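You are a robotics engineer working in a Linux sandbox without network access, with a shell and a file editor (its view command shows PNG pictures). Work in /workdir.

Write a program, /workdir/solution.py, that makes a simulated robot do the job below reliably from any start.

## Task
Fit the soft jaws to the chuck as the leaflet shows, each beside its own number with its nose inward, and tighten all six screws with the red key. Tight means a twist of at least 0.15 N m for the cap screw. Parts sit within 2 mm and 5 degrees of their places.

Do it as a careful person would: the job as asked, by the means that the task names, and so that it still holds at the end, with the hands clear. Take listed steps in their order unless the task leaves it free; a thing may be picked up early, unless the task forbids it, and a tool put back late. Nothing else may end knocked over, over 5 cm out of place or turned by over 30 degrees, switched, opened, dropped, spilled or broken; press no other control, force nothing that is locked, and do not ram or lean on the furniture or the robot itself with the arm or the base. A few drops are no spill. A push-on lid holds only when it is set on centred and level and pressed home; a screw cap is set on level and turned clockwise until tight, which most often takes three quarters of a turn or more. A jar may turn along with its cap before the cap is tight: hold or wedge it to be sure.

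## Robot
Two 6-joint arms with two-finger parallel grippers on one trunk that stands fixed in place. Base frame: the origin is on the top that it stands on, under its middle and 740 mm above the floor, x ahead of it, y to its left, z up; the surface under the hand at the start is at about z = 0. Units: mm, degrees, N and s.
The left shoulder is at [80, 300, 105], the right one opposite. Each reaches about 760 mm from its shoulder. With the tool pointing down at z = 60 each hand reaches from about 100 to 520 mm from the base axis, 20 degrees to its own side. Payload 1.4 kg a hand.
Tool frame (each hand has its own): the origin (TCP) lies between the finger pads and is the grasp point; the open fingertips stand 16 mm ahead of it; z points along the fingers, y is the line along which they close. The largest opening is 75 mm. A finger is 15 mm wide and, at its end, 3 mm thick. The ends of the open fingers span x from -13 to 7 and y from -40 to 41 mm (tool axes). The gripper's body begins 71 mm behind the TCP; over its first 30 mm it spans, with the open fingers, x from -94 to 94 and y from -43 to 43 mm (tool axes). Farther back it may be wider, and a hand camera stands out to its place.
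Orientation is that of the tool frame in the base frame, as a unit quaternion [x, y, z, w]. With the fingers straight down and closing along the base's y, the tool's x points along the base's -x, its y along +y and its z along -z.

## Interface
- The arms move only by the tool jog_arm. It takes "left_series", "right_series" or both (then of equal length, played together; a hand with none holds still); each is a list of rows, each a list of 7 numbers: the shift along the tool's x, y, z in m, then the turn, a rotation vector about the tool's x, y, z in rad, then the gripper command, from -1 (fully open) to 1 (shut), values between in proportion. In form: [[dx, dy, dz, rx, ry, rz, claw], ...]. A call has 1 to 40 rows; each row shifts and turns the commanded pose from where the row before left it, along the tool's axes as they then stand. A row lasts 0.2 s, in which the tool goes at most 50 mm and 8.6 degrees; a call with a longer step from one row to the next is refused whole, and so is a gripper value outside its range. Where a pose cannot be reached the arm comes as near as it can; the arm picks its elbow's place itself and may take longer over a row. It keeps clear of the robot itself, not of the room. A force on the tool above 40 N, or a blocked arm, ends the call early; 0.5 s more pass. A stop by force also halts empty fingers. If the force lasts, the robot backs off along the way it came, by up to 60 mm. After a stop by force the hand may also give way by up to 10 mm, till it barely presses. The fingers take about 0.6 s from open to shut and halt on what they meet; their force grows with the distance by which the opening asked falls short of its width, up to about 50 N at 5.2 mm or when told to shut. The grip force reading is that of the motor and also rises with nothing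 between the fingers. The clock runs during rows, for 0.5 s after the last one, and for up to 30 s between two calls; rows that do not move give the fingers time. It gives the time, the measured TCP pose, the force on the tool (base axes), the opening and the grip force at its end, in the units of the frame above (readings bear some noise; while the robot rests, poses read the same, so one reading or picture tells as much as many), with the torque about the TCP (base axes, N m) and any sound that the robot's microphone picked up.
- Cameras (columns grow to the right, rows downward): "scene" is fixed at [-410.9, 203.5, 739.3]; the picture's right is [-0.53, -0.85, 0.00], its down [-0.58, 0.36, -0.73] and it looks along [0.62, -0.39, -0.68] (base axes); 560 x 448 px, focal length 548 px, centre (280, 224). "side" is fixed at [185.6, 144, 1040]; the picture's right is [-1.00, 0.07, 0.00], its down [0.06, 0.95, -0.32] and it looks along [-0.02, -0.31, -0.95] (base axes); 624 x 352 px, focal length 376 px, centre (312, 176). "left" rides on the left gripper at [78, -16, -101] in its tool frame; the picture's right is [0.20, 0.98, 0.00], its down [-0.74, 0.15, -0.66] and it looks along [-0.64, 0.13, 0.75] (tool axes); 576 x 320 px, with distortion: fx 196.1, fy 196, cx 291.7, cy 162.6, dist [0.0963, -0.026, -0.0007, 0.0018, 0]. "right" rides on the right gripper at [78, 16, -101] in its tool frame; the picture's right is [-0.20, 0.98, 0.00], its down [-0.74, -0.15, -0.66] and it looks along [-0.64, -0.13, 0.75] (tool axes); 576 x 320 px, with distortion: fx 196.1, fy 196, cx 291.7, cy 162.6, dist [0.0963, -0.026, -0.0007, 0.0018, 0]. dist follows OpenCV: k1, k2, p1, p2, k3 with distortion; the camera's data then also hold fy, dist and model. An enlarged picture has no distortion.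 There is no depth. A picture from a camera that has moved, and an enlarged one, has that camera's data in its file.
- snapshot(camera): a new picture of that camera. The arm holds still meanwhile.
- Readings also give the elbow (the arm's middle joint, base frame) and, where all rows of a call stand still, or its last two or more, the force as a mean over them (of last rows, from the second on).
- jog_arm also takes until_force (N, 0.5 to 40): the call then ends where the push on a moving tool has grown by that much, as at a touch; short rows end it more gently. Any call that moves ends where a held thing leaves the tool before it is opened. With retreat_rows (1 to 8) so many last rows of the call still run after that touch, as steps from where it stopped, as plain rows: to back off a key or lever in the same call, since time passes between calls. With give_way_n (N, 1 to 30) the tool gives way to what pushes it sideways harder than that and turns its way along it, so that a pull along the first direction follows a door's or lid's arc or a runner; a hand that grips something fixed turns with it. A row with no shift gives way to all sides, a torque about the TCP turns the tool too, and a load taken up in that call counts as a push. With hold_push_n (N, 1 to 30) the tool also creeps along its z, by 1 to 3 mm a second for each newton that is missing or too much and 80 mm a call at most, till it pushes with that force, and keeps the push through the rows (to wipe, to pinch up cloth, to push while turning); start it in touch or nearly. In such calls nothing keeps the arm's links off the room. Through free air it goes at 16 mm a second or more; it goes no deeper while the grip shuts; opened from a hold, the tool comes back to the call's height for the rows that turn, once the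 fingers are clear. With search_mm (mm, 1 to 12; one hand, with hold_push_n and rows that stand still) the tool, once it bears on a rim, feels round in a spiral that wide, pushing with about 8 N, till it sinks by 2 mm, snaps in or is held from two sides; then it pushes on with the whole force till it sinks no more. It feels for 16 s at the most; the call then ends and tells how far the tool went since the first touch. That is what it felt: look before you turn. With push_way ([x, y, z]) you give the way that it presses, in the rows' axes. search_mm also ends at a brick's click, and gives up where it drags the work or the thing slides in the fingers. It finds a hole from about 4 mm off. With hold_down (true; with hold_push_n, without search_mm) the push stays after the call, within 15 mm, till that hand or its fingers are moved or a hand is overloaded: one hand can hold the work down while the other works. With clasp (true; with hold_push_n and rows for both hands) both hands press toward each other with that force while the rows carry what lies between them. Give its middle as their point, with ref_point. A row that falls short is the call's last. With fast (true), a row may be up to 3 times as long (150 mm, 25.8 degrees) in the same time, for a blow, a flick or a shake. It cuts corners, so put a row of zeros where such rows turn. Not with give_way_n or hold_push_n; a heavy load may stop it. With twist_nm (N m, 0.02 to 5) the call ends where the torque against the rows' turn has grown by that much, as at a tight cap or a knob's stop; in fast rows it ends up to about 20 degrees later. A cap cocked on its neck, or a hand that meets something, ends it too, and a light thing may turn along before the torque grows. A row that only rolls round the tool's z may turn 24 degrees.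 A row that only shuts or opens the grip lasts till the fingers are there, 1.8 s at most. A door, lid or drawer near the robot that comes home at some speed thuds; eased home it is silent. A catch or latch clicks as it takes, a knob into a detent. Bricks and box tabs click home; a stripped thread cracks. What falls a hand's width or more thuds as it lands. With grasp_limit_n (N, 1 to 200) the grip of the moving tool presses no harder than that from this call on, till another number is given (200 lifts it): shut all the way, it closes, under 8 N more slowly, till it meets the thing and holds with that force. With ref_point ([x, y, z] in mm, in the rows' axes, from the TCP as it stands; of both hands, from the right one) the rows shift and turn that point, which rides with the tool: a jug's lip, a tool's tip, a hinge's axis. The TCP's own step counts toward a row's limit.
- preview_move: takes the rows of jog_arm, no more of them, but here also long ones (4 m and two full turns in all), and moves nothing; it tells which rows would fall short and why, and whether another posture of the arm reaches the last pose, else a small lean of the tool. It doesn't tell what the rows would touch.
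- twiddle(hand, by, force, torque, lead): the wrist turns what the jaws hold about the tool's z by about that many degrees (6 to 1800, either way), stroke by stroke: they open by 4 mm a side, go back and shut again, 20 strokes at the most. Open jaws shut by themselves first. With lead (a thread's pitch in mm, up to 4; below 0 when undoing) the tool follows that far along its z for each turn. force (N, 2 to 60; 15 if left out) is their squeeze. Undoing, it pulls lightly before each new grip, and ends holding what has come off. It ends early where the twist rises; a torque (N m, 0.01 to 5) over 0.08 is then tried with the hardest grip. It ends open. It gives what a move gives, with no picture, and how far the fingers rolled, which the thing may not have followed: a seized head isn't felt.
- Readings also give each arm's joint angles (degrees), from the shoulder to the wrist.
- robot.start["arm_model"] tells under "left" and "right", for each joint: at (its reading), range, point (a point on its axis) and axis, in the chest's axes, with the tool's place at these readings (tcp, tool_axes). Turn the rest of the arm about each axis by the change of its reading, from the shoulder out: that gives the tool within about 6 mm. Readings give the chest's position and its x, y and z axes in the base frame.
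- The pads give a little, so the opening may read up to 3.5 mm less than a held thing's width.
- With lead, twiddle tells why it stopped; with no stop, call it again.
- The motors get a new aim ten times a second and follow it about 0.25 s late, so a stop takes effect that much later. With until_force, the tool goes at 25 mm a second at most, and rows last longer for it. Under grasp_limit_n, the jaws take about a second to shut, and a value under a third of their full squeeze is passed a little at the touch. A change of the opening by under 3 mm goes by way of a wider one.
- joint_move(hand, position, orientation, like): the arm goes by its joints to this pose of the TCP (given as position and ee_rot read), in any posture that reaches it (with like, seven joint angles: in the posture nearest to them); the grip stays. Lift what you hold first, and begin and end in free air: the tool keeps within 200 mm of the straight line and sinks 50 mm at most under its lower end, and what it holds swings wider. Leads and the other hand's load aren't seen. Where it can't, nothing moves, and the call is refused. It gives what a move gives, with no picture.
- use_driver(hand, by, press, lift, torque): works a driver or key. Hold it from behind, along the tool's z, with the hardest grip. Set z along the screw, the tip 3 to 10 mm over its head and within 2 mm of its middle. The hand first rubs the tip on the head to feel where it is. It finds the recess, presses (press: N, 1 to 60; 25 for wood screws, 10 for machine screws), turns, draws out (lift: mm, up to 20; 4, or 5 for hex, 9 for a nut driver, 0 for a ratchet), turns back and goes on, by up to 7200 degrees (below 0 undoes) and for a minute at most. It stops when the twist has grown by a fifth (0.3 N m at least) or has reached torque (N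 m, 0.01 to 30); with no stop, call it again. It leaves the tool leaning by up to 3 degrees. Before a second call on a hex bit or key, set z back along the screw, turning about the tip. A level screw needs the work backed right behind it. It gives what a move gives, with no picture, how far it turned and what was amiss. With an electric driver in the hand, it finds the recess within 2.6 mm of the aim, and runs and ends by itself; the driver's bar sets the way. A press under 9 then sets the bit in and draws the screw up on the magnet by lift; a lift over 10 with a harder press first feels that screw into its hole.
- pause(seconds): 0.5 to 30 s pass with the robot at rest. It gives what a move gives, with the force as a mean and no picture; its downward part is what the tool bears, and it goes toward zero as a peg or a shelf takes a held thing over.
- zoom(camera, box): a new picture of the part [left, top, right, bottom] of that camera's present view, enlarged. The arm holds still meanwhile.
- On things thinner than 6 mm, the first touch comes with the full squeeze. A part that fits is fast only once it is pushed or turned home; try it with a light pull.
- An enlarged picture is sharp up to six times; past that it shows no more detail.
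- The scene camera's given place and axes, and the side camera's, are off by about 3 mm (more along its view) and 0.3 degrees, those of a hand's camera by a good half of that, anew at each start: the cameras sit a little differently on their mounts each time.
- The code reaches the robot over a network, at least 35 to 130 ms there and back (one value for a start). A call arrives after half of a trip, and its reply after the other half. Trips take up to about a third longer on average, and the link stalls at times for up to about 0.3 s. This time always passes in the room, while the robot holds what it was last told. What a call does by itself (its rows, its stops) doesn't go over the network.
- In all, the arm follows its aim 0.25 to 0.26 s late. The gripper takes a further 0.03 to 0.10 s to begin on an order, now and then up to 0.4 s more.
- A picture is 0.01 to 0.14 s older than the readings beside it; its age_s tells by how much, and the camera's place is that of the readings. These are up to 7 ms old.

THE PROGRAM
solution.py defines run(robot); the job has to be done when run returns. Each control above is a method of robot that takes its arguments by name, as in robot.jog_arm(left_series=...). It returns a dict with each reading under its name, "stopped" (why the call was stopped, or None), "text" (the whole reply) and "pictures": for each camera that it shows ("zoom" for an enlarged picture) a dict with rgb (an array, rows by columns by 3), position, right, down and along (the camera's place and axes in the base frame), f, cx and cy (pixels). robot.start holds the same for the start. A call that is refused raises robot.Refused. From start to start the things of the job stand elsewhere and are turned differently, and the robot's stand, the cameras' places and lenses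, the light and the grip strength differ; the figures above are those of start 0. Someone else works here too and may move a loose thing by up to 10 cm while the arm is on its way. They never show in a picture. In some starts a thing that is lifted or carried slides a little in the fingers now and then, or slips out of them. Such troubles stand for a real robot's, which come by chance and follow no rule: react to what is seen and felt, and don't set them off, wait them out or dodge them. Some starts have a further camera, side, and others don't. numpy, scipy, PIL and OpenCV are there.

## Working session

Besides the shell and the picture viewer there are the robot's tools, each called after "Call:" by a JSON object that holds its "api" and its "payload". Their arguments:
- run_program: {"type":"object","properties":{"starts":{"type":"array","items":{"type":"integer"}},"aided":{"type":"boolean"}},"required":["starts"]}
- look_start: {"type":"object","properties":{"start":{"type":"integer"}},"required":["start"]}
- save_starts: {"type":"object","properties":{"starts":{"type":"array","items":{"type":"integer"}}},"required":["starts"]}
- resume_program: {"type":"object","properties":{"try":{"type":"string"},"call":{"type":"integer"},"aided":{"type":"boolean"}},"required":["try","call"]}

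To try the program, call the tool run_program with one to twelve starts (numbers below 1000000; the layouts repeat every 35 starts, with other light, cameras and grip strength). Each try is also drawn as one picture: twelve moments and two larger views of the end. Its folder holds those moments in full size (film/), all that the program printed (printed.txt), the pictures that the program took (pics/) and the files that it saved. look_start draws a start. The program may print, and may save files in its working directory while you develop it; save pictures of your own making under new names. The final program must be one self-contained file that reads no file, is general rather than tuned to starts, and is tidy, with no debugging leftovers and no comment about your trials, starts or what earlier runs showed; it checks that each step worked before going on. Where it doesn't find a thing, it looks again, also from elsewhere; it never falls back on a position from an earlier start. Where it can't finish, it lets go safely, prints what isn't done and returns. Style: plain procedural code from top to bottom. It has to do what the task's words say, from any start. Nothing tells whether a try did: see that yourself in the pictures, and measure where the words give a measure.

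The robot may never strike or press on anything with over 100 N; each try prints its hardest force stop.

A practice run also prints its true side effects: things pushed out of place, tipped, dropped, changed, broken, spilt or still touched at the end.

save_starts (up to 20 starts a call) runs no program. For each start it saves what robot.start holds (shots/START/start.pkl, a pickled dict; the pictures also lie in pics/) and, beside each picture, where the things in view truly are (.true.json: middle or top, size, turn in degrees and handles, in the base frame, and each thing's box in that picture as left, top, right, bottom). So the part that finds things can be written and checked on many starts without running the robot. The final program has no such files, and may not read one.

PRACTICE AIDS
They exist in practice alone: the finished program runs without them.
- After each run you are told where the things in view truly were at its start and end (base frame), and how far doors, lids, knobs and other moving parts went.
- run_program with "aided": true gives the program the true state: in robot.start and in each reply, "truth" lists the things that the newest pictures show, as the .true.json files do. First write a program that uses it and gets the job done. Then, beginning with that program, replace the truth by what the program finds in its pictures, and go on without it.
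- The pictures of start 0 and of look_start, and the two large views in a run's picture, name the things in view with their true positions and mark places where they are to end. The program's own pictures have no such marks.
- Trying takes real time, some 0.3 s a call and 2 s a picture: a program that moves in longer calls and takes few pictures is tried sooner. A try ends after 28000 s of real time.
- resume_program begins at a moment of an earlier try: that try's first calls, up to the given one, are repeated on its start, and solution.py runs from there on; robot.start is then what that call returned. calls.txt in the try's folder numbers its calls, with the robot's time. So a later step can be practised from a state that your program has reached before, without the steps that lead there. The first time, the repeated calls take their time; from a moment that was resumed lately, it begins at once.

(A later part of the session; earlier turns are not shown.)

View /workdir/start0/pics/000_scene.png

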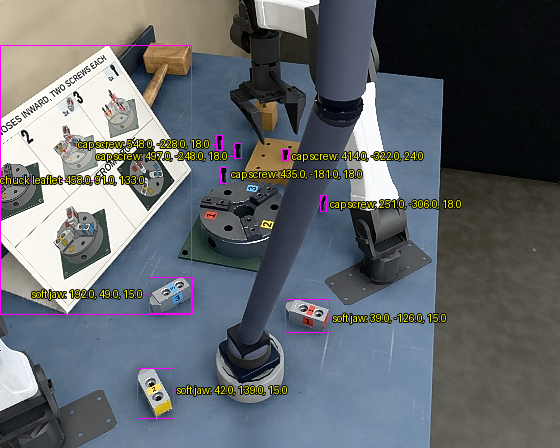

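```bash
cd /workdir; cat runs/016*/solution.py; cat runs/018*/printed.txt | head -150; ls runs/018*/ runs/018*/film; cat runs/013*/solution.py; cat runs/015*/solution.py
```

```text
import sys,pickle,time; sys.path.insert(0,'/workdir/dev')
from m6 import *
from rec import *
D6=np.array([1,1,1,DEG,DEG,DEG])
def rel(A,T): return between(T,held_pose(A))/D6
def run(robot):
    robot,(A,L),S=load('/workdir/runs/015_start5/screws.pkl',robot); chuck=S['chuck']; jaws=S['jaws']; screws=S['screws']; key=S['key']
    yaw,tilt,off=grid((0,-8,8,16),(45,50,55,60,65),(8,))
    R=facing(0*tilt,tilt); G=frame(np.c_[-off,0*off,100+0*off]-R@[0,0,6],R); P=key.pose@frame(R=spin(2,yaw*DEG))@G
    sp,fr=rate_stack(A,P,(0,25,50),44,[key]); print(np.c_[yaw,tilt,sp,fr])
    i=np.argmax(merit(sp,fr,(5,10))-tilt/50-abs(yaw)/50); print(yaw[i],tilt[i]); set_gap(A,44)
    travel(A,P[i]@frame((0,0,-45))@frame(P[i][:3,:3].T@[0,0,25]))
    p,f=sight(A,key,12); print('hover',f.share,between(key.pose,f.pose)/D6,f.doubt); key.pose=f.pose
    T=key.pose@flat(0,0,0,yaw[i])@G[i]; glide(A,shifted(T,15*UP)@frame((0,0,-10))); glide(A,T,4); print('at grasp',between(T,true_pose(A)),A.reading['right_ft_force'])
    set_gap(A,0); print(A.reading['right_grip_force'],A.gap); A.held,A.grip=key,inverse(true_pose(A))@key.pose@flat(0,0,0,yaw[i])
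    glide(A,shifted(T,55*UP),4); print(A.reading['right_ft_force']); key.outline=make_key(T,1).outline
    check_grip(A,5,(3,3,3,3,3,3)); check_grip(A,2,(3,3,3,3,3,3)); print(A.grip)
    sc=screws[0]; top=apply(jaws[0].pose,(13,0,36.5)); b=bearing_of(A,top)
    for y in range(-100,101,20): print(y,[rate(A,np.array([flat(*top+z*UP,b+y)@inverse(A.grip)]),skip=[sc,jaws[0]]) for z in (-12,8)])
    travel(A,flat(*top+20*UP,b+55)@inverse(A.grip)); check_grip(A,2,(3,3,3,3,3,3))
    save('key',robot,[A,L],**S); dump()
    wide_view(A); robot.zoom(camera='scene',box=[180,130,400,306])
0 down [0. 0.] [-0.37 -0.39 -3.27] 61.6 [0.2, -2.0, 4.5] [-0.13, 0.12, 0.0]
  turned [-0.79  0.33 -3.19] 46.7 [-1.0, -3.4, 4.7] [-0.17, 0.21, 0.03]
  more [-1.17  1.04 -2.83] -18.6 [-4.8, -1.1, 3.3] [-0.04, 0.29, 0.03]
  MISS
1 down [0. 0.] [-0.55 -0.38 -3.23] 61.6 [-0.3, -1.7, 3.7] [-0.13, 0.1, -0.01]
  turned [-1.    0.62 -3.15] 46.4 [-0.5, -1.2, 4.3] [-0.05, 0.15, 0.05]
  more [-0.59  1.53 -2.88] -18.5 [-3.6, -1.4, 2.1] [0.0, 0.28, 0.02]
  MISS
2 down [0. 0.] [-0.3  -0.27 -6.86] 61.7 [0.0, -0.1, 2.5] [-0.09, 0.07, -0.02]
  turned [-1.11  1.37 -6.84] 46.7 [1.4, -1.1, 2.8] [-0.02, 0.08, 0.07]
  end [ 0.01  1.59 -6.64] -58.1 [-1.4, -0.5, -0.1] [0.01, 0.08, 0.02]
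  x [-0.1   1.12  0.37 -0.91] [([415.0, -221.0, 81.0], 82.0, 0), ([415.0, -221.0, 148.0], -44.0, 1)]
3 down [0. 0.] [ 0.38 -0.17 -6.7 ] 61.5 [0.4, -0.7, 2.0] [-0.05, 0.07, -0.02]
  turned [ 0.17  0.49 -7.03] 46.9 [0.5, -2.1, 2.8] [-0.05, 0.08, 0.03]
  end [ 0.61  0.   -6.66] -58.2 [-1.5, -1.9, 0.3] [0.0, 0.04, 0.0]
  x [ 0.02  1.18  0.16 -1.03] [([415.0, -221.0, 80.0], -37.0, 0), ([416.0, -221.0, 148.0], -44.0, 1)]
4 down [0. 0.] [ 1.67  0.72 -2.73] 61.5 [-0.1, -1.1, 4.1] [-0.12, 0.12, -0.03]
  turned [ 0.18  0.72 -3.84] 46.5 [-1.1, -3.2, 4.2] [-0.14, 0.19, 0.02]
  more [ 0.49 -0.3  -3.56] -18.8 [-3.4, -1.1, 1.9] [-0.01, 0.2, 0.03]
  MISS
5 down [0. 0.] [ 0.23  0.48 -3.66] 61.4 [-0.5, -1.6, 3.8] [-0.11, 0.1, -0.03]
  turned [ 0.6   0.99 -7.22] 46.8 [0.7, -2.3, 4.2] [-0.1, 0.15, 0.04]
  end [ 0.88 -0.34 -7.07] -57.9 [-1.4, -0.9, -0.3] [-0.06, -0.01, 0.05]
  x [ 0.2   1.29 -0.24 -1.07] [([415.0, -221.0, 80.0], 142.0, 0), ([416.0, -221.0, 147.0], -44.0, 1)]
6 down [0. 0.] [ 1.33  0.53 -2.8 ] 61.8 [-2.2, -1.5, 3.9] [-0.13, 0.08, -0.02]
  turned [-0.19  0.99 -4.05] 46.9 [-0.7, -3.5, 5.0] [-0.12, 0.12, 0.08]
  more [ 0.93 -0.14 -3.65] -18.9 [-2.9, -1.5, 3.0] [-0.02, 0.2, 0.03]
  MISS
7 down [0. 0.] [ 0.04  0.68 -4.31] 61.8 [0.1, -2.2, 5.0] [-0.13, 0.11, -0.01]
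  turned [-0.23  1.47 -7.52] 47.2 [0.2, -1.9, 0.7] [0.03, 0.01, 0.0]
  end [ 1.39 -1.08 -7.19] -57.9 [-0.8, -1.6, 0.8] [-0.05, 0.0, 0.0]
  x [ 0.2   1.23 -0.91 -1.34] [([415.0, -221.0, 79.0], -38.0, 0), ([416.0, -221.0, 147.0], -44.0, 1)]
8 down [-0.98 -1.14] [ 0.28 -0.19 -7.44] 61.7 [0.8, 0.0, 2.4] [-0.01, 0.06, -0.02]
  turned [ 0.39  1.13 -7.07] 47.3 [1.8, -1.3, 0.7] [-0.01, 0.02, 0.02]
  end [ 0.73 -0.82 -7.46] -57.9 [-0.4, 0.6, 0.6] [-0.04, 0.11, -0.02]
  x [ 0.28  1.04 -1.11 -1.39] [([415.0, -221.0, 78.0], -157.0, 0), ([416.0, -221.0, 146.0], -44.0, 1)]
9 down [-0.25  1.98] [ 0.21  1.79 -7.67] 61.9 [0.5, -0.1, 2.1] [-0.06, 0.04, 0.01]
  turned [ 0.28  2.   -7.69] 46.9 [1.7, -1.9, 3.3] [-0.02, 0.0, 0.07]
  end [ 1.08 -0.64 -7.57] -58.0 [-0.1, -1.6, 0.6] [-0.04, -0.02, 0.0]
  x [ 0.43  0.9  -1.3  -1.48] [([415.0, -221.0, 78.0], 82.0, 0), ([416.0, -222.0, 146.0], -45.0, 1)]
10 down [2.42 0.64] [ 2.53  0.3  -3.49] 61.6 [-1.2, -0.9, 3.9] [-0.09, 0.11, 0.0]
  turned [ 5.01  4.71 -2.96] 47.5 [1.4, -1.0, 4.0] [0.01, 0.04, 0.04]
  more [ 8.79  2.35 -2.71] -19.2 [0.0, 0.3, 0.1] [-0.01, -0.03, 0.0]
  MISS
11 down [2.98 0.31] [ 2.23  1.29 -3.09] 61.7 [-0.2, -1.6, 4.6] [-0.08, 0.07, -0.02]
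  turned [ 5.11  4.93 -3.2 ] 47.4 [0.3, -1.0, 2.7] [0.04, 0.04, 0.03]
  more [ 9.28  2.26 -2.56] -19.2 [-0.5, 0.0, 1.7] [0.0, 0.0, 0.02]
  MISS
12 down [ 0. -0.] [ 1.89  1.07 -2.96] 61.7 [0.4, -0.9, 3.9] [-0.06, 0.0, -0.03]
  turned [ 0.57  2.29 -4.22] 47.3 [0.6, -1.5, 3.7] [-0.02, 0.07, 0.02]
  more [ 1.81 -0.2  -3.59] -19.0 [-1.7, -1.1, 0.8] [-0.05, 0.1, 0.01]
  MISS
13 down [ 0.85 -0.52] [ 0.4   1.88 -7.59] 61.8 [0.9, -0.2, 1.3] [0.08, 0.01, -0.04]
  turned [ 0.66  2.41 -7.42] 47.4 [1.6, -1.7, 2.4] [-0.02, 0.02, 0.07]
  end [ 1.6  -1.45 -7.48] -58.2 [-1.1, -1.8, 0.6] [0.08, 0.03, 0.04]
  x [ 0.65  0.63 -1.64 -1.55] [([415.0, -221.0, 77.0], -98.0, 0), ([416.0, -222.0, 145.0], -45.0, 1)]
14 down [-1.18 -0.93] [-0.43  0.82 -3.22] 62.1 [0.5, -2.8, 3.7] [-0.06, 0.02, -0.02]
  turned [ 0.51  2.8  -4.93] 47.5 [1.1, -0.9, 1.9] [0.04, -0.01, 0.01]
  more [ 1.82 -0.01 -5.33] -18.9 [-0.2, -1.5, -0.6] [0.0, -0.04, 0.04]
  MISS
15 down [-0.26 -1.98] [ 0.13 -1.48 -3.47] 61.9 [0.3, -0.2, 3.3] [-0.07, 0.06, 0.03]
  turned [ 2.05  1.42 -3.03] 47.5 [0.8, -2.0, 2.2] [-0.02, 0.02, 0.06]
  more [ 2.42 -0.08 -7.19] -18.9 [-0.6, -1.0, -1.8] [0.0, -0.13, 0.04]
  end [ 1.24 -1.93 -7.34] -58.2 [1.9, 0.4, 0.7] [-0.13, -0.05, -0.02]
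  x [ 0.8   0.31 -1.99 -1.52] [([415.0, -221.0, 77.0], 141.0, 0), ([416.0, -222.0, 145.0], -44.0, 1)]
16 down [-2.41 -0.68] [-2.29 -0.41 -3.09] 61.9 [0.8, -1.1, 2.5] [-0.03, 0.05, 0.03]
  turned [-0.27  1.91 -3.13] 47.5 [1.3, -1.5, 2.3] [0.06, -0.01, 0.04]
  more [ 2.01  0.6  -6.45] -18.9 [0.7, -1.2, -0.3] [-0.01, -0.12, 0.03]
  end [ 1.14 -1.19 -6.72] -58.2 [0.3, -1.8, -1.1] [-0.04, -0.05, 0.04]
  x [ 0.96  0.11 -2.25 -1.53] [([415.0, -221.0, 77.0], 83.0, 0), ([416.0, -222.0, 145.0], -44.0, 1)]
17 down [ 2.75 -1.19] [ 2.78 -2.52 -3.01] 61.8 [0.7, -1.1, 3.4] [-0.06, 0.02, 0.0]
  turned [ 4.33  1.18 -2.82] 47.4 [0.5, -1.8, 1.5] [0.02, 0.0, 0.01]
  more [ 7.16  0.31 -2.24] -18.8 [-0.3, -1.2, 0.6] [-0.03, -0.08, 0.03]
  MISS
18 down [ 0. -0.] [ 1.14 -1.03 -2.95] 61.7 [1.5, 1.1, 2.7] [0.0, 0.03, -0.03]
  turned [ 2.47  1.03 -2.86] 47.4 [-0.4, 0.6, 0.3] [0.04, 0.01, 0.03]
  more [ 5.16  1.33 -2.41] -18.8 [-1.4, -1.0, 1.5] [0.01, 0.07, 0.04]
  MISS
19 down [1.   0.02] [ 1.39 -0.78 -2.6 ] 61.9 [1.7, -1.5, 3.8] [-0.03, 0.05, -0.04]
  turned [ 2.42  2.13 -2.79] 47.7 [0.3, -0.2, 2.8] [-0.02, 0.06, 0.02]
  more [ 6.38  1.38 -2.06] -19.0 [-1.8, -0.9, 0.9] [0.02, 0.01, -0.02]
  MISS
20 down [ 0.94 -1.17] [-0.83 -3.99 -4.77] 62.1 [0.7, -2.4, 4.4] [-0.13, 0.07, 0.02]
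  turned [ 0.12 -4.24 -4.83] 46.7 [0.0, -2.3, 1.3] [-0.08, 0.09, 0.05]
  end [-0.85 -9.56 -4.01] -58.1 [0.7, -0.4, 0.7] [-0.04, 0.01, 0.03]
  x [ 0.75 -1.34 -3.24 -0.44] [([415.0, -221.0, 77.0], 80.0, 0), ([414.0, -229.0, 147.0], -44.0, 2)]
21 down [1.96 0.42] [-1.57 -2.91 -4.57] 61.8 [-0.3, -1.2, 2.8] [-0.13, 0.09, 0.0]
  turned [-0.76 -2.73 -4.57] 46.5 [-0.3, -2.9, 2.7] [-0.18, 0.12, 0.02]
  end [-1.16 -7.06 -3.85] -58.2 [-0.9, -2.1, 0.3] [-0.07, -0.01, -0.01]
  x [ 0.53 -2.41 -3.9   0.42] [([415.0, -221.0, 77.0], 80.0, 0), ([413.0, -230.0, 147.0], -44.0, 2)]
22 down [-0.32 -2.48] [-0.77 -5.08 -4.14] 62.0 [1.2, -1.3, 3.0] [-0.07, 0.06, -0.02]
  turned [ 0.02 -2.01 -4.33] 47.4 [1.5, -0.1, 1.7] [0.02, 0.01, 0.04]
  end [-0.3  -5.09 -3.91] -58.0 [0.0, -1.9, -1.3] [-0.05, -0.02, 0.03]
  x [ 0.47 -3.18 -4.43  1.  ] [([415.0, -221.0, 77.0], 80.0, 0), ([413.0, -230.0, 147.0], -44.0, 2)]
23 down [1.35 2.68] [-1.27 -0.52 -3.98] 61.7 [-0.3, -1.9, 2.5] [-0.15, 0.11, 0.01]
  turned [-0.76 -0.48 -3.95] 46.8 [-1.2, -2.4, 3.5] [-0.15, 0.11, 0.02]
  end [ 0.58 -4.19 -3.64] -58.0 [-0.6, -2.0, 0.8] [-0.01, 0.0, 0.01]
  x [ 0.55 -3.82 -4.94  1.39] [([415.0, -221.0, 77.0], 80.0, 0), ([414.0, -231.0, 147.0], -44.0, 2)]
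24 down [ 0. -0.] [-0.73 -3.01 -3.81] 61.8 [1.4, -1.0, 2.4] [-0.07, 0.09, -0.01]
  turned [-0.22 -0.14 -3.74] 47.4 [1.6, -1.7, 2.0] [-0.05, 0.01, 0.01]
  end [ 1.5  -3.22 -3.28] -57.9 [-0.8, -1.3, 0.3] [-0.01, -0.03, 0.0]
  x [ 0.57 -4.56 -5.55  1.34] [([415.0, -221.0, 77.0], 80.0, 0), ([414.0, -231.0, 147.0], -44.0, 2)]
25 down [-0.97 -0.26] [-1.99 -3.98 -3.61] 61.9 [1.4, -0.2, 2.1] [-0.06, 0.06, 0.03]
  turned [-0.74 -0.1  -3.36] 47.7 [1.4, -2.2, 3.1] [-0.04, 0.04, 0.02]
  end [ 1.73 -2.84 -2.94] -58.0 [-1.0, -0.6, 0.4] [0.0, 0.06, 0.01]
  x [ 0.74 -5.09 -6.11  1.34] [([415.0, -221.0, 77.0], 80.0, 0), ([415.0, -232.0, 147.0], -44.0, 2)]
26 down [-0.46  1.43] [-1.84 -0.71 -3.66] 61.9 [0.3, -0.3, 2.2] [-0.04, 0.08, -0.04]
  turned [-0.69 -0.05 -3.17] 47.1 [1.4, -1.1, 2.1] [-0.04, 0.01, -0.01]
  end [ 1.61 -2.33 -2.86] -58.2 [-0.1, -1.5, -0.2] [-0.04, -0.01, 0.04]
  x [ 0.93 -5.5  -6.57  1.35] [([415.0, -221.0, 77.0], 80.0, 0), ([415.0, -232.0, 147.0], -44.0, 3)]
27 down [-1.77  0.93] [-2.49 -1.05 -3.2 ] 61.9 [0.4, -0.9, 2.4] [-0.06, 0.03, -0.03]
  turned [-1.73  1.11 -3.01] 47.7 [0.4, -1.1, 0.4] [0.01, -0.03, 0.01]
  end [ 1.47 -1.58 -2.63] -57.7 [-1.4, -1.7, 0.9] [0.06, 0.06, 0.01]
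  x [ 1.13 -5.77 -6.9   1.33] [([415.0, -221.0, 77.0], 80.0, 0), ([415.0, -232.0, 147.0], -44.0, 3)]
28 down [2.46 0.44] [ 0.02 -1.68 -2.74] 61.9 [0.2, 0.1, 2.4] [-0.05, 0.05, -0.03]
  turned [ 1.82  1.02 -2.68] 47.7 [0.0, 0.4, 1.0] [0.07, 0.0, 0.03]
  end [ 1.61 -1.76 -2.43] -57.9 [-0.8, -1.3, 0.4] [-0.02, 0.03, 0.03]
  x [ 1.36 -6.06 -7.27  1.32] [([415.0, -221.0, 77.0], 80.0, 0), ([416.0, -232.0, 147.0], -44.0, 3)]
29 down [2.13 2.11] [ 0.49  1.54 -2.38] 61.9 [1.0, -0.7, 2.7] [-0.07, 0.05, 0.01]
  turned [ 1.26  2.08 -2.57] 47.4 [0.8, -0.9, 0.9] [0.02, -0.01, 0.02]
  end [ 2.93 -1.74 -2.21] -57.8 [-0.4, -0.8, 0.4] [-0.01, -0.03, 0.01]
  x [ 1.79 -6.35 -7.77  1.17] [([415.0, -221.0, 77.0], 80.0, 0), ([417.0, -232.0, 147.0], -44.0, 3)]
30 down [-0. -0.] [-0.8  -2.33 -2.37] 62.1 [1.1, -1.0, 2.1] [-0.03, 0.05, -0.01]
  turned [-0.22  0.72 -2.22] 47.4 [1.1, -1.6, 2.2] [0.07, 0.06, 0.03]
  end [ 2.78 -1.55 -1.91] -58.1 [0.7, -1.4, 1.0] [0.03, 0.0, 0.03]
  x [ 2.02 -6.62 -8.49  0.77] [([415.0, -221.0, 77.0], 80.0, 0), ([418.0, -233.0, 147.0], -44.0, 3)]
31 down [-0.6 -0.8] [-1.73 -3.75 -2.11] 61.8 [1.1, 0.2, 2.2] [-0.06, 0.05, 0.01]
  turned [-0.51 -0.51 -1.92] 47.5 [0.6, -1.0, 0.9] [0.05, -0.02, 0.0]
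  end [ 2.51 -1.21 -1.66] -58.2 [0.3, -2.2, -1.4] [-0.02, 0.01, -0.01]
  x [ 2.38 -6.91 -8.89  0.52] [([415.0, -221.0, 77.0], 80.0, 0), ([418.0, -233.0, 147.0], -44.0, 3)]
real 465.69993352890015
CHECKPOINT tight call 409
runs/018_start5/:
calls.txt
film
film.png
pics
printed.txt
solution.py
tight.pkl

runs/018_start5/film:
00_389s.png
01_411s.png
02_456s.png
03_483s.png
04_513s.png
05_574s.png
06_608s.png
07_676s.png
08_715s.png
09_754s.png
10_839s.png
11_839s.png
import sys,pickle,time; sys.path.insert(0,'/workdir/dev')
from m6 import *
from rec import *
def rel(A,T): return between(T,held_pose(A))/[1,1,1,DEG,DEG,DEG]
def run(robot):
    robot,(A,L),S=load('/workdir/runs/012_start5/cal.pkl',robot); chuck=S['chuck']; A.floor=60
    jaws={}
    for h in (35,65,95):
        travel(A,lookout(A,h)); p=wide_view(A)
        for k in range(3):
            if k not in jaws:
                j=spot_jaw(A,p,k)
                if j: jaws[k]=j; A.things.append(j)
        if len(jaws)==3: break
    for k in range(3):
        jaw=jaws[k]; G,tilt=jaw_grips(); seat=seat_of(chuck,k)
        m=np.minimum(merit(*rate_stack(A,jaw.pose@inverse(G),(0,50),44,[jaw])),merit(*rate_stack(A,seat@inverse(G),(0,25),44,[jaw])))-abs(tilt)/100
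        print(m); 
        if m.max()<0: continue
        g=G[np.argmax(m)]; set_gap(A,46)
        travel(A,shifted(jaw.pose@inverse(g),50*UP))
        p,f=sight(A,jaw,14); print('hover',f.share,between(jaw.pose,f.pose),f.doubt); jaw.pose=f.pose
        T=jaw.pose@inverse(g); glide(A,shifted(T,10*UP)); glide(A,T,3); print('at grasp',between(T,true_pose(A)),A.reading['right_ft_force'])
        set_gap(A,0); print(A.reading['right_grip_force'],A.gap); A.held,A.grip=jaw,inverse(true_pose(A))@jaw.pose
        glide(A,shifted(T,50*UP)); check_grip(A)
        travel(A,shifted(seat@inverse(A.grip),25*UP)); check_grip(A)
        jaw.pose=held_pose(A); p,f=sight(A,chuck,4,[jaw]+[jaws[i] for i in range(k)]); print('chuck',f.share,f.count,between(chuck.pose,f.pose)/[1,1,1,DEG,DEG,DEG],f.doubt)
        seat=seat_of(f,k); T=seat@inverse(A.grip)
        glide(A,shifted(T,9*UP)); print('settle',settle(A,shifted(T,9*UP),A.grip[:3,3]),rel(A,seat),A.reading['right_ft_force'])
        for z in (5,3,1,-1,-3,-5):
            glide(A,shifted(T,z*UP),2); print(z,rel(A,seat),A.reading['right_ft_force'])
        for r in range(2):
            follow(A,joints_for(A,np.array([shifted(T,polar(1+r*2,a,-5)) for a in range(0,361,45)]+[shifted(T,-5*UP)]))); print('wiggle',rel(A,seat),A.reading['right_ft_force'])
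        check_grip(A); print(rel(A,seat))
        glide(A,T); set_gap(A,40); jaw.pose=seat; A.held=None
        glide(A,shifted(T,35*UP))
        p,f=sight(A,jaw,4); p2,f2=sight(A,chuck,4,[jaws[i] for i in range(k+1)]); print('seated',f.share,between(seat_of(f2,k),f.pose)/[1,1,1,DEG,DEG,DEG])
    save('jaws',robot,[A,L],chuck=chuck,truth=S['truth'],jaws=jaws)
import sys,pickle,time; sys.path.insert(0,'/workdir/dev')
from m6 import *
from rec import *
D6=np.array([1,1,1,DEG,DEG,DEG])
def rel(A,T): return between(T,held_pose(A))/D6
def run(robot):
    robot,(A,L),S=load('/workdir/runs/013_start5/jaws.pkl',robot); chuck=S['chuck']; jaws=S['jaws']; A.things=L.things=[t for t in A.things if t is not jaws[1]]
    del jaws[1]
    for k in jaws: jaws[k].pose=seat_of(chuck,k)
    W=chuck.pose@inverse(flat(385.5,-251,55.5,45))
    screws=[make_screw(W@frame((*t['centre'][:2],t['foot_top_z'][0])),14 if t['foot_top_z'][0]>3 else 0) for t in S['truth'] if t['name']=='cap screw']
    key=make_key(W@flat(686,-474,10,-45),36)
    A.things+=screws+[key,Bag(kind='block',pose=W@flat(553,-392,0,-45),solids=[solid((0,0,10),(70,50,10))]),Bag(kind='holder',pose=W@flat(686,-474,0,-45),solids=[solid((0,0,22),(22,22,23))])]
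    for sc,(k,x) in zip([screws[0],screws[2],screws[4],screws[3]],[(0,13),(0,-13),(2,13),(2,-13)]):
        jaw=jaws[k]
        P,yaw,tilt=head_holds(A,sc.pose,range(-90,91,10),(0,10,20,30,40))
        m=merit(*rate_stack(A,P,(0,45),30,[sc]))-abs(tilt-20)/100-abs(wrap(yaw-bearing_of(A,sc.pose[:3,3])))/400
        i=np.argmax(m); print('pick',m[i],yaw[i],tilt[i]); g=inverse(P[i])@upright(sc.pose); set_gap(A,30)
        travel(A,shifted(P[i],40*UP))
        p,f=sight(A,sc,10); f=fit([p],frame(f.pose[:3,3]*[1,1,0]+sc.pose[2,3]*UP),sc.outline,(10,10,2,1,1,1),start=f.pose,reaches=(3,2.5)); print('hover',f.share,between(sc.pose,f.pose)/D6,f.doubt); sc.pose=frame(f.pose[:3,3])
        T=sc.pose@inverse(g); glide(A,shifted(T,14*UP)); print(settle(A,shifted(T,14*UP),(0,0,11),1.)); glide(A,T,3); print('at grasp',between(T,true_pose(A)),A.reading['right_ft_force'])
        set_gap(A,0); print(A.reading['right_grip_force'],A.gap); A.held,A.grip=sc,inverse(true_pose(A))@sc.pose; A.grip[1,3]=0
        glide(A,shifted(T,50*UP)); sc.outline=make_screw(T).outline; check_grip(A,4,(1.5,1.5,1,3,3,1)); print('grip',between(g,A.grip)/D6)
        hole=jaw.pose@frame((x,0,30))
        yaws=np.arange(-120,121,10)+bearing_of(A,hole[:3,3])
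        def tool(hole,yaws): return frame(hole[:3,3],spin(2,yaws*DEG)@spin(2,-yaw[i]*DEG))@inverse(A.grip)
        P=tool(hole,yaws); m=merit(*rate_stack(A,P,(20,-20),24,[sc,jaw]))-abs(wrap(yaws-bearing_of(A,hole[:3,3])))/400; j=np.argmax(m); print('put',m[j],yaws[j])
        travel(A,shifted(P[j],20*UP)); check_grip(A,3,(1,1,.7,2,2,1)); sc.pose=held_pose(A)
        p,f=sight(A,jaw,4,[sc]+[s for s in screws if s.pose[2,3]>50]); print('jaw',f.share,f.count,between(jaw.pose,f.pose)/D6,f.doubt)
        hole=frame(apply(f.pose,(x,0,30))); T=tool(hole,yaws[j]); H=T@A.grip
        def r(): return held_pose(A)[:3,3]-hole[:3,3]
        glide(A,shifted(T,3*UP)); settle(A,shifted(T,3*UP),A.grip[:3,3]); print('settled',r())
        for z in (-4,-8,-11,-14,-17,-20):
            glide(A,shifted(T,z*UP),2); print(z,r(),A.reading['right_ft_force'])
        view(A,hole[:3,3]+np.c_[tuple(grid((-15,15),(-15,15),(0,15)))])
        if r()[2]>-15:
            for rad in (1.5,3):
                follow(A,joints_for(A,np.array([shifted(T,polar(rad,a,-16)) for a in range(0,361,45)]+[shifted(T,-20*UP)]))); print('wiggle',r(),A.reading['right_ft_force'])
        set_gap(A,24); A.held=None; glide(A,shifted(T,10*UP))
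        sc.pose=shifted(hole,-27*UP); sc.outline=make_screw(T,26).outline
        p,f=sight(A,sc,6); print('dropped',f.share,f.pose[:3,3]-hole[:3,3])
    save('screws',robot,[A,L],chuck=chuck,truth=S['truth'],jaws=jaws,screws=screws,key=key)
```

View /workdir/runs/018_start5/film.png

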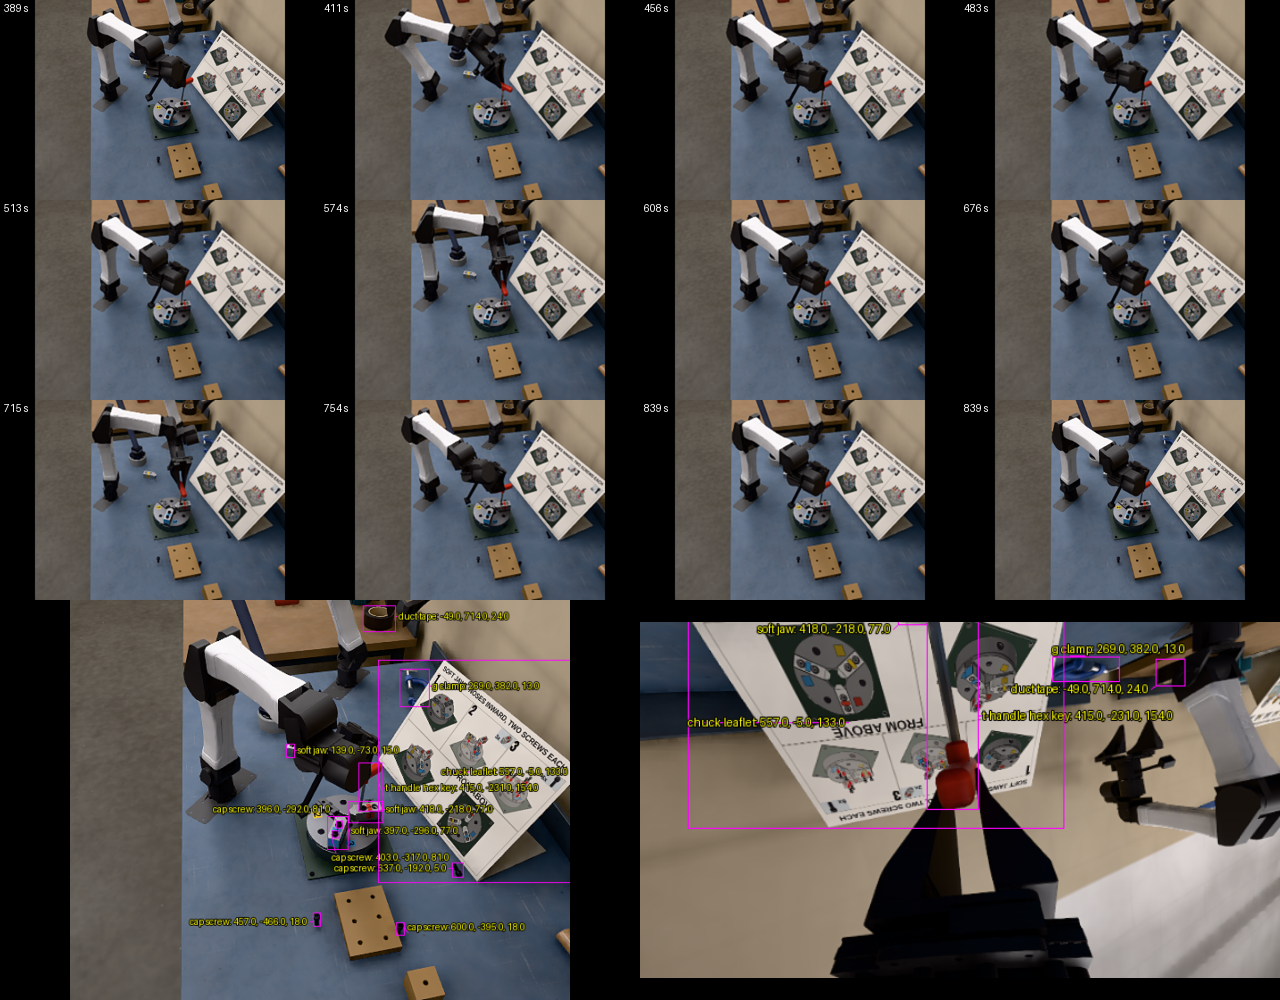

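```bash
cd /workdir; ls runs/016*/pics | tail; cat tmp/fake.py tmp/lg.py tmp/mont.py tmp/tab.py; python tmp/tab.py | head -80
```

```text
294_zoom.json
294_zoom.png
295_zoom.json
295_zoom.png
297_zoom.json
297_zoom.png
298_zoom.json
298_zoom.png
299_zoom.json
299_zoom.png
import sys,pickle; sys.path.insert(0,'/workdir/dev')
from dbg import *
from m5 import *
def arms(s=0):
    r=Bag(start=pickle.load(open(f'/workdir/shots/{s}/start.pkl','rb')))
    A=make_arm(r,'right'); L=make_arm(r,'left'); A.other,L.other=L,A; A.things=L.things=[make_mast()]
    L.q=joints_for(L,frame(np.r_[L.base,0]+polar(170,60,185),facing(60,10)))
    return A,L
from fake import *
import sys
LOG=pickle.load(open(sys.argv[1]+'/log.pkl','rb'))
sel=eval('LOG'+sys.argv[2]) if len(sys.argv)>2 else LOG
cols=int(sys.argv[3]) if len(sys.argv)>3 else 3
ims=[draw(e['pic'],[(e['pose'],e['outline'])],text='%d %s %.2f'%([id(x) for x in LOG].index(id(e)),e['tag'],e.get('share',0)),gamma=.7) for e in sel]
mont(ims,'tmp/a.jpg',cols,min(576,1900//cols))
import sys, cv2, numpy as np
def mont(files,out,cols=3,w=640,label=True):
    ims=[]
    for f in files:
        im=cv2.imread(f) if isinstance(f,str) else f
        sc=w/im.shape[1]
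        im=cv2.resize(im,None,fx=sc,fy=sc,interpolation=cv2.INTER_AREA if sc<1 else cv2.INTER_CUBIC)
        if label and isinstance(f,str): cv2.putText(im,f.split('/')[-1][:-4],(4,16),0,0.5,(0,255,255),1)
        ims.append(im)
    rows=[]
    for k in range(0,len(ims),cols):
        g=ims[k:k+cols]; h=max(i.shape[0] for i in g)
        row=np.zeros((h,w*min(cols,len(ims)),3),np.uint8)
        for j,i in enumerate(g): row[:i.shape[0],j*w:j*w+i.shape[1]]=i[:,:w]
        rows.append(row)
    cv2.imwrite(out,np.vstack(rows))
if __name__=='__main__':
    mont(sys.argv[4:],sys.argv[1],int(sys.argv[2]),int(sys.argv[3]))
import pickle, numpy as np, json, glob
for s in range(35):
    d=pickle.load(open(f'shots/{s}/start.pkl','rb'))
    T={}
    for f in glob.glob(f'shots/{s}/pics/*.true.json'):
        for t in json.load(open(f))['things']:
            T[(t['name'],tuple(t['centre']))]=t
    print(s,'L',d['left_position'],'R',d['right_position'], d['chest position'])
    by={}
    for (n,c),t in T.items(): by.setdefault(n,[]).append('(%d,%d,%d|%d%s)'%(*c,t['yaw'],'' if t['tilt']==0 else ' t%d'%t['tilt']))
    print('   ',' ; '.join(n[:9]+' '+''.join(v) for n,v in sorted(by.items())))
0 L [306.0, 297.3, 178.4] R [398.3, -296.3, 105.8] [0.2, 0.1, 105.0]
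    cap screw (251,-306,18|11)(414,-322,24|45)(418,-374,18|105)(435,-181,18|-167)(497,-248,18|69)(548,-228,18|71) ; chuck lea (458,91,133|-54) ; soft jaw (39,-126,15|-144)(42,139,15|-179)(192,49,15|-83) ; t-handle  (580,-368,65|-45)
1 L [296.8, 243.4, 135.0] R [395.6, -296.7, 122.3] [-0.1, -0.2, 105.0]
    cap screw (439,-322,16|-16 t35)(370,-396,18|-167)(433,-461,18|34)(426,-242,18|-93)(520,-286,24|45)(646,-213,18|-124) ; chuck lea (512,200,133|-40) ; g clamp (233,488,13|-60) ; soft jaw (199,-69,15|177)(184,120,15|107)(295,20,15|133) ; t-handle  (651,-368,65|-45)
2 L [396.6, 296.6, 117.0] R [397.1, -296.6, 121.6] [0.0, 0.1, 105.0]
    cap screw (270,-305,18|-90)(319,-371,18|50)(493,-481,18|-123)(505,-187,18|-116)(553,-235,18|90)(640,-278,18|175) ; chuck lea (571,9,133|-32) ; g clamp (233,488,13|-60) ; soft jaw (113,-122,15|-170)(164,98,15|-71)(247,16,15|-9) ; t-handle  (651,-368,65|-45)
3 L [397.5, 296.5, 116.6] R [188.3, -627.8, 121.4] [0.0, 0.2, 105.0]
    cap screw (314,-362,18|80)(484,-494,18|58)(535,-515,18|-153)(544,-267,18|25)(620,-341,16|-44 t34)(648,-475,18|-108) ; chuck lea (646,-69,133|-52) ; g clamp (304,417,13|-60) ; soft jaw (183,-104,15|-35)(273,101,15|91)(293,-44,15|-41)
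4 L [396.9, 298.0, 118.3] R [398.0, -297.0, 121.4] [0.1, 0.1, 105.1]
    cap screw (398,-318,18|-177)(404,-410,18|57)(463,-470,18|3)(427,-255,18|-76)(629,-197,18|-127)(637,-247,18|-20) ; chuck lea (500,80,133|-30) ; g clamp (233,488,13|-60) ; soft jaw (133,-139,15|-101)(119,37,15|76)(239,41,15|52) ; t-handle  (651,-368,65|-45)
5 L [387.3, 220.7, 126.0] R [188.2, -627.7, 121.8] [0.1, -0.2, 105.0]
    cap screw (432,-352,18|-99)(457,-466,18|-104)(485,-540,18|5)(506,-336,18|-76)(555,-392,24|45)(600,-395,18|-12) ; chuck lea (557,-5,133|-32) ; g clamp (269,382,13|-60) ; soft jaw (226,51,15|136)(139,-73,15|-160)(263,-135,15|-31)
6 L [305.2, 300.3, 126.7] R [396.6, -296.6, 121.8] [0.2, 0.1, 105.0]
    cap screw (417,-325,24|45)(449,-357,24|45)(365,-411,18|-127)(448,-118,18|123)(555,-243,18|139)(587,-219,18|70) ; chuck lea (466,88,133|-37) ; g clamp (198,453,13|-60) ; soft jaw (250,51,15|-139)(125,11,15|70)(297,6,15|25) ; t-handle  (615,-403,65|-45)
7 L [305.0, 296.7, 132.2] R [189.3, -627.2, 120.9] [-0.1, -0.1, 104.9]
    cap screw (329,-321,18|-9)(493,-416,18|-20)(605,-445,18|-79)(484,-286,24|-101)(604,-204,18|73)(650,-411,18|93) ; chuck lea (552,65,133|-53) ; g clamp (304,417,13|-60) ; soft jaw (188,-41,15|38)(159,83,15|39)(386,-51,15|-148)
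8 L [396.4, 296.0, 116.7] R [170.3, -536.0, 121.7] [0.0, -0.1, 105.1]
    cap screw (494,-349,16|-41 t35)(455,-414,18|-165)(485,-517,18|-62)(586,-221,18|-146)(590,-357,24|45)(622,-389,24|45) ; chuck lea (691,-40,133|-52) ; g clamp (304,417,13|-60) ; soft jaw (243,-63,15|-179)(235,142,15|-88)(328,-6,15|-5)
9 L [395.9, 300.5, 116.9] R [396.9, -296.7, 121.8] [0.1, -0.0, 105.1]
    cap screw (416,-294,18|-75)(292,-356,18|176)(381,-406,18|-140)(510,-181,18|10)(554,-277,18|171)(565,-200,18|90) ; chuck lea (518,62,133|-46) ; g clamp (233,488,13|-60) ; soft jaw (190,123,15|0)(79,97,15|168)(199,-11,15|-39) ; t-handle  (651,-368,65|-45)
10 L [397.6, 296.7, 118.6] R [395.3, -296.5, 122.4] [-0.0, -0.1, 105.0]
    cap screw (435,-296,18|115)(439,-400,18|-147)(431,-509,18|-39)(549,-173,18|-169)(536,-235,18|63)(587,-354,24|45) ; chuck lea (643,2,133|-55) ; g clamp (269,453,13|-60) ; soft jaw (179,-55,15|9)(299,149,15|-88)(332,-8,15|70) ; t-handle  (686,-403,65|-45)
11 L [305.9, 298.7, 130.9] R [396.6, -296.8, 126.5] [0.1, -0.1, 105.0]
    cap screw (238,-201,24|102)(267,-266,18|113)(333,-386,18|1)(382,-219,24|45)(414,-251,24|45)(445,-283,24|45) ; chuck lea (431,55,133|-41) ; g clamp (127,523,13|-60) ; soft jaw (92,101,15|137)(-73,142,15|-127)(106,-39,15|31) ; t-handle  (544,-332,65|-45)
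12 L [306.7, 296.7, 118.8] R [397.0, -296.7, 122.3] [0.0, 0.1, 104.9]
    cap screw (355,-423,18|-22)(441,-391,18|135)(437,-482,18|159)(436,-267,18|171)(490,-457,18|164)(573,-338,18|-19) ; chuck lea (535,-39,133|-52) ; g clamp (198,453,13|-60) ; soft jaw (101,-97,15|-33)(107,5,15|58)(190,-62,15|-7) ; t-handle  (615,-403,65|-45)
13 L [393.3, 296.5, 118.0] R [396.5, -296.6, 121.6] [0.1, 0.1, 105.1]
    cap screw (380,-334,18|55)(484,-322,24|45)(374,-432,18|-35)(509,-218,18|173)(520,-286,24|45)(607,-300,18|-110) ; chuck lea (603,11,133|-39) ; g clamp (233,488,13|-60) ; soft jaw (134,-144,15|92)(57,103,15|-45)(193,-55,15|132) ; t-handle  (651,-368,65|-45)
14 L [396.9, 296.5, 117.3] R [396.5, -296.8, 122.1] [0.0, -0.0, 104.9]
    cap screw (393,-226,24|-168)(484,-322,24|45)(523,-385,18|-165)(567,-207,18|-114)(519,-221,18|41)(552,-318,24|45) ; chuck lea (593,49,133|-48) ; g clamp (233,488,13|-60) ; soft jaw (155,41,15|-88)(194,136,15|-115)(208,-46,15|20) ; t-handle  (651,-368,65|-45)
15 L [396.6, 296.5, 117.2] R [396.9, -296.6, 122.3] [0.0, 0.0, 105.1]
    cap screw (435,-317,18|81)(382,-326,18|131)(583,-423,18|-132)(488,-255,24|45)(536,-164,18|-15)(552,-318,24|45) ; chuck lea (605,18,133|-45) ; g clamp (233,488,13|-60) ; soft jaw (102,15,15|50)(184,144,15|17)(308,26,15|-165) ; t-handle  (651,-368,65|-45)
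16 L [396.8, 296.1, 116.6] R [397.1, -296.8, 122.1] [0.2, -0.1, 104.8]
    cap screw (291,-307,18|139)(250,-371,18|-126)(510,-482,18|-144)(453,-240,18|-10)(539,-260,18|93)(446,-430,18|51) ; chuck lea (603,44,133|-60) ; g clamp (233,488,13|-60) ; soft jaw (163,-64,15|111)(167,99,15|2)(298,8,15|56) ; t-handle  (651,-368,65|-45)
17 L [386.9, 220.7, 131.3] R [188.8, -627.6, 121.0] [-0.1, 0.1, 105.1]
    cap screw (303,-419,18|-73)(514,-472,18|-63)(559,-515,18|93)(454,-311,24|154)(578,-369,18|-98)(591,-460,18|-67) ; chuck lea (597,-40,133|-52) ; g clamp (269,382,13|-60) ; soft jaw (207,-78,15|132)(285,86,15|147)(307,-42,15|17)
18 L [395.6, 296.7, 116.9] R [396.7, -296.7, 121.8] [-0.1, 0.1, 105.0]
    cap screw (268,-391,18|-107)(520,-357,24|45)(421,-340,18|-156)(523,-125,18|-105)(584,-298,18|108)(494,-452,18|-155) ; chuck lea (612,23,133|-38) ; g clamp (269,453,13|-60) ; soft jaw (250,107,15|90)(143,26,15|-5)(339,-21,15|87) ; t-handle  (686,-403,65|-45)
19 L [394.3, 296.5, 117.3] R [396.3, -297.1, 122.0] [-0.1, 0.1, 105.2]
    cap screw (395,-202,18|-69)(449,-286,24|45)(481,-318,24|45)(410,-99,24|-149)(542,-217,18|-151)(516,-283,24|45) ; chuck lea (524,-9,133|-47) ; g clamp (198,523,13|-60) ; soft jaw (141,-20,15|-37)(0,105,15|-10)(251,111,15|5) ; t-handle  (615,-332,65|-45)
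20 L [396.5, 296.3, 116.5] R [397.6, -296.7, 121.6] [-0.1, 0.0, 105.1]
    cap screw (488,-255,18|125)(347,-413,18|109)(467,-412,18|-103)(550,-207,18|113)(571,-291,18|76)(595,-416,18|32) ; chuck lea (572,-31,133|-43) ; g clamp (269,453,13|-60) ; soft jaw (171,4,15|-68)(247,158,15|177)(283,5,15|131) ; t-handle  (686,-403,65|-45)
21 L [393.2, 296.5, 118.0] R [189.1, -627.6, 121.4] [-0.2, -0.1, 105.0]
    cap screw (215,-525,24|0)(182,-602,16|159 t35)(60,-677,18|160)(332,-490,18|-13)(330,-566,18|-104)(374,-613,18|139) ; chuck lea (532,-371,133|-81) ; duct tape (620,640,24|-90) ; g clamp (610,180,13|-105) ; soft jaw (308,-128,15|21)(348,-23,15|174)(251,-187,15|7) ; t-handle  (300,-720,65|-90)
22 L [397.3, 296.7, 125.4] R [399.6, -296.5, 127.3] [-0.0, -0.1, 105.0]
    cap screw (364,-420,18|66)(479,-408,18|-32)(423,-421,18|179)(511,-236,24|-112)(590,-357,24|45)(608,-275,18|-130) ; chuck lea (628,6,133|-36) ; g clamp (304,417,13|-60) ; soft jaw (190,-60,15|119)(362,121,15|-169)(263,-172,15|56) ; t-handle  (721,-438,65|-45)
23 L [304.4, 296.8, 130.5] R [397.3, -296.6, 121.9] [0.1, -0.0, 105.0]
    cap screw (272,-351,18|-60)(324,-368,18|-139)(461,-455,18|79)(485,-212,18|11)(518,-311,18|-107)(588,-285,18|101) ; chuck lea (577,4,133|-48) ; g clamp (198,453,13|-60) ; soft jaw (291,35,15|159)(237,161,15|-87)(153,-60,15|-61) ; t-handle  (615,-403,65|-45)
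24 L [397.3, 296.4, 117.1] R [397.1, -296.0, 121.8] [0.0, -0.1, 104.9]
    cap screw (418,-298,18|-10)(453,-337,18|79)(468,-462,18|-52)(491,-218,18|-76)(540,-261,18|-127)(604,-169,18|-85) ; chuck lea (613,37,133|-39) ; g clamp (233,488,13|-60) ; soft jaw (341,163,15|109)(101,-39,15|-154)(159,-104,15|34) ; t-handle  (651,-368,65|-45)
25 L [307.1, 300.4, 292.7] R [396.9, -296.6, 125.5] [-0.0, 0.1, 105.1]
    cap screw (250,-382,18|-48)(358,-362,18|107)(403,-395,18|-146)(487,-246,18|-59)(479,-371,18|97)(550,-245,18|151) ; chuck lea (427,73,133|-49) ; g clamp (163,488,13|-60) ; soft jaw (108,51,15|114)(133,125,15|-10)(144,-51,15|122) ; t-handle  (580,-368,65|-45)
26 L [291.5, 374.3, 128.2] R [397.2, -297.0, 121.9] [0.2, 0.1, 105.1]
    cap screw (302,-265,18|174)(414,-251,24|45)(394,-390,18|145)(417,-184,24|45)(479,-192,18|88)(564,-221,18|172) ; chuck lea (519,123,133|-50) ; g clamp (163,559,13|-60) ; soft jaw (139,32,15|162)(204,153,15|56)(244,87,15|44) ; t-handle  (580,-297,65|-45)
27 L [397.9, 296.5, 112.2] R [178.3, -534.7, 121.7] [0.0, -0.0, 105.0]
    cap screw (434,-373,18|12)(547,-284,5|-107 t83)(430,-486,18|115)(541,-262,5|-158 t83)(590,-357,24|45)(648,-359,18|-97) ; chuck lea (618,-69,133|-45) ; g clamp (304,417,13|-60) ; soft jaw (165,-8,15|93)(301,149,15|46)(294,-63,15|-35)
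28 L [396.7, 296.3, 116.9] R [179.7, -532.9, 122.3] [0.1, -0.0, 104.9]
    cap screw (447,-353,18|134)(520,-357,24|45)(462,-459,18|-85)(553,-239,18|-6)(555,-322,24|45)(602,-377,18|49) ; chuck lea (588,-50,133|-51) ; g clamp (269,453,13|-60) ; soft jaw (238,31,15|-119)(120,-8,15|-138)(310,-21,15|-170)
29 L [397.0, 296.7, 120.4] R [396.7, -296.6, 122.1] [-0.1, -0.1, 105.0]
    cap screw (430,-393,18|57)(435,-443,18|-49)(360,-500,18|-155)(584,-197,18|-106)(621,-341,18|125)(601,-286,18|-71) ; chuck lea (598,55,133|-61) ; g clamp (304,417,13|-60) ; soft jaw (159,-128,15|65)(140,-42,15|-169)(238,-40,15|-142) ; t-handle  (721,-438,65|-45)
30 L [288.5, 377.2, 119.7] R [397.7, -296.9, 122.2] [0.0, 0.1, 105.1]
    cap screw (312,-309,18|41)(484,-322,24|45)(373,-387,18|-13)(462,-203,18|-84)(520,-286,24|45)(552,-318,24|45) ; chuck lea (472,124,133|-50) ; g clamp (233,488,13|-60) ; soft jaw (182,-7,15|31)(207,108,15|134)(200,-92,15|89) ; t-handle  (651,-368,65|-45)
31 L [398.0, 300.9, 113.3] R [398.5, -296.5, 122.0] [-0.1, -0.0, 105.0]
    cap screw (435,-238,18|-76)(484,-322,24|45)(440,-396,18|141)(524,-145,18|52)(556,-266,18|-177)(594,-403,18|94) ; chuck lea (554,83,133|-37) ; g clamp (233,488,13|-60) ; soft jaw (87,-102,15|-16)(205,-37,15|28)(291,88,15|90) ; t-handle  (651,-368,65|-45)
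32 L [397.5, 298.8, 122.3] R [395.5, -297.2, 122.8] [0.2, -0.0, 105.2]
    cap screw (506,-180,18|57)(466,-345,18|28)(576,-382,18|-23)(585,-230,18|-99)(520,-286,24|45)(575,-295,18|-178) ; chuck lea (512,91,133|-37) ; g clamp (233,488,13|-60) ; soft jaw (121,-67,15|-102)(110,108,15|-58)(305,27,15|-38) ; t-handle  (651,-368,65|-45)
33 L [305.6, 297.0, 178.4] R [397.0, -296.5, 121.9] [-0.1, -0.1, 105.0]
    cap screw (339,-268,18|-123)(414,-322,24|45)(426,-436,18|-120)(448,-202,18|-117)(500,-249,18|-139)(550,-161,18|-10) ; chuck lea (507,83,133|-46) ; g clamp (163,488,13|-60) ; soft jaw (209,142,15|-112)(84,92,15|-105)(254,61,15|87) ; t-handle  (580,-368,65|-45)
34 L [397.9, 296.4, 117.3] R [189.2, -627.1, 121.7] [0.3, -0.2, 105.0]
    cap screw (339,-444,18|128)(480,-455,18|-166)(489,-509,18|52)(510,-333,18|46)(607,-325,18|125)(638,-414,18|-24) ; chuck lea (671,-33,133|-44) ; g clamp (304,417,13|-60) ; soft jaw (190,-210,15|-117)(146,-67,15|-146)(242,-26,15|-18)
```

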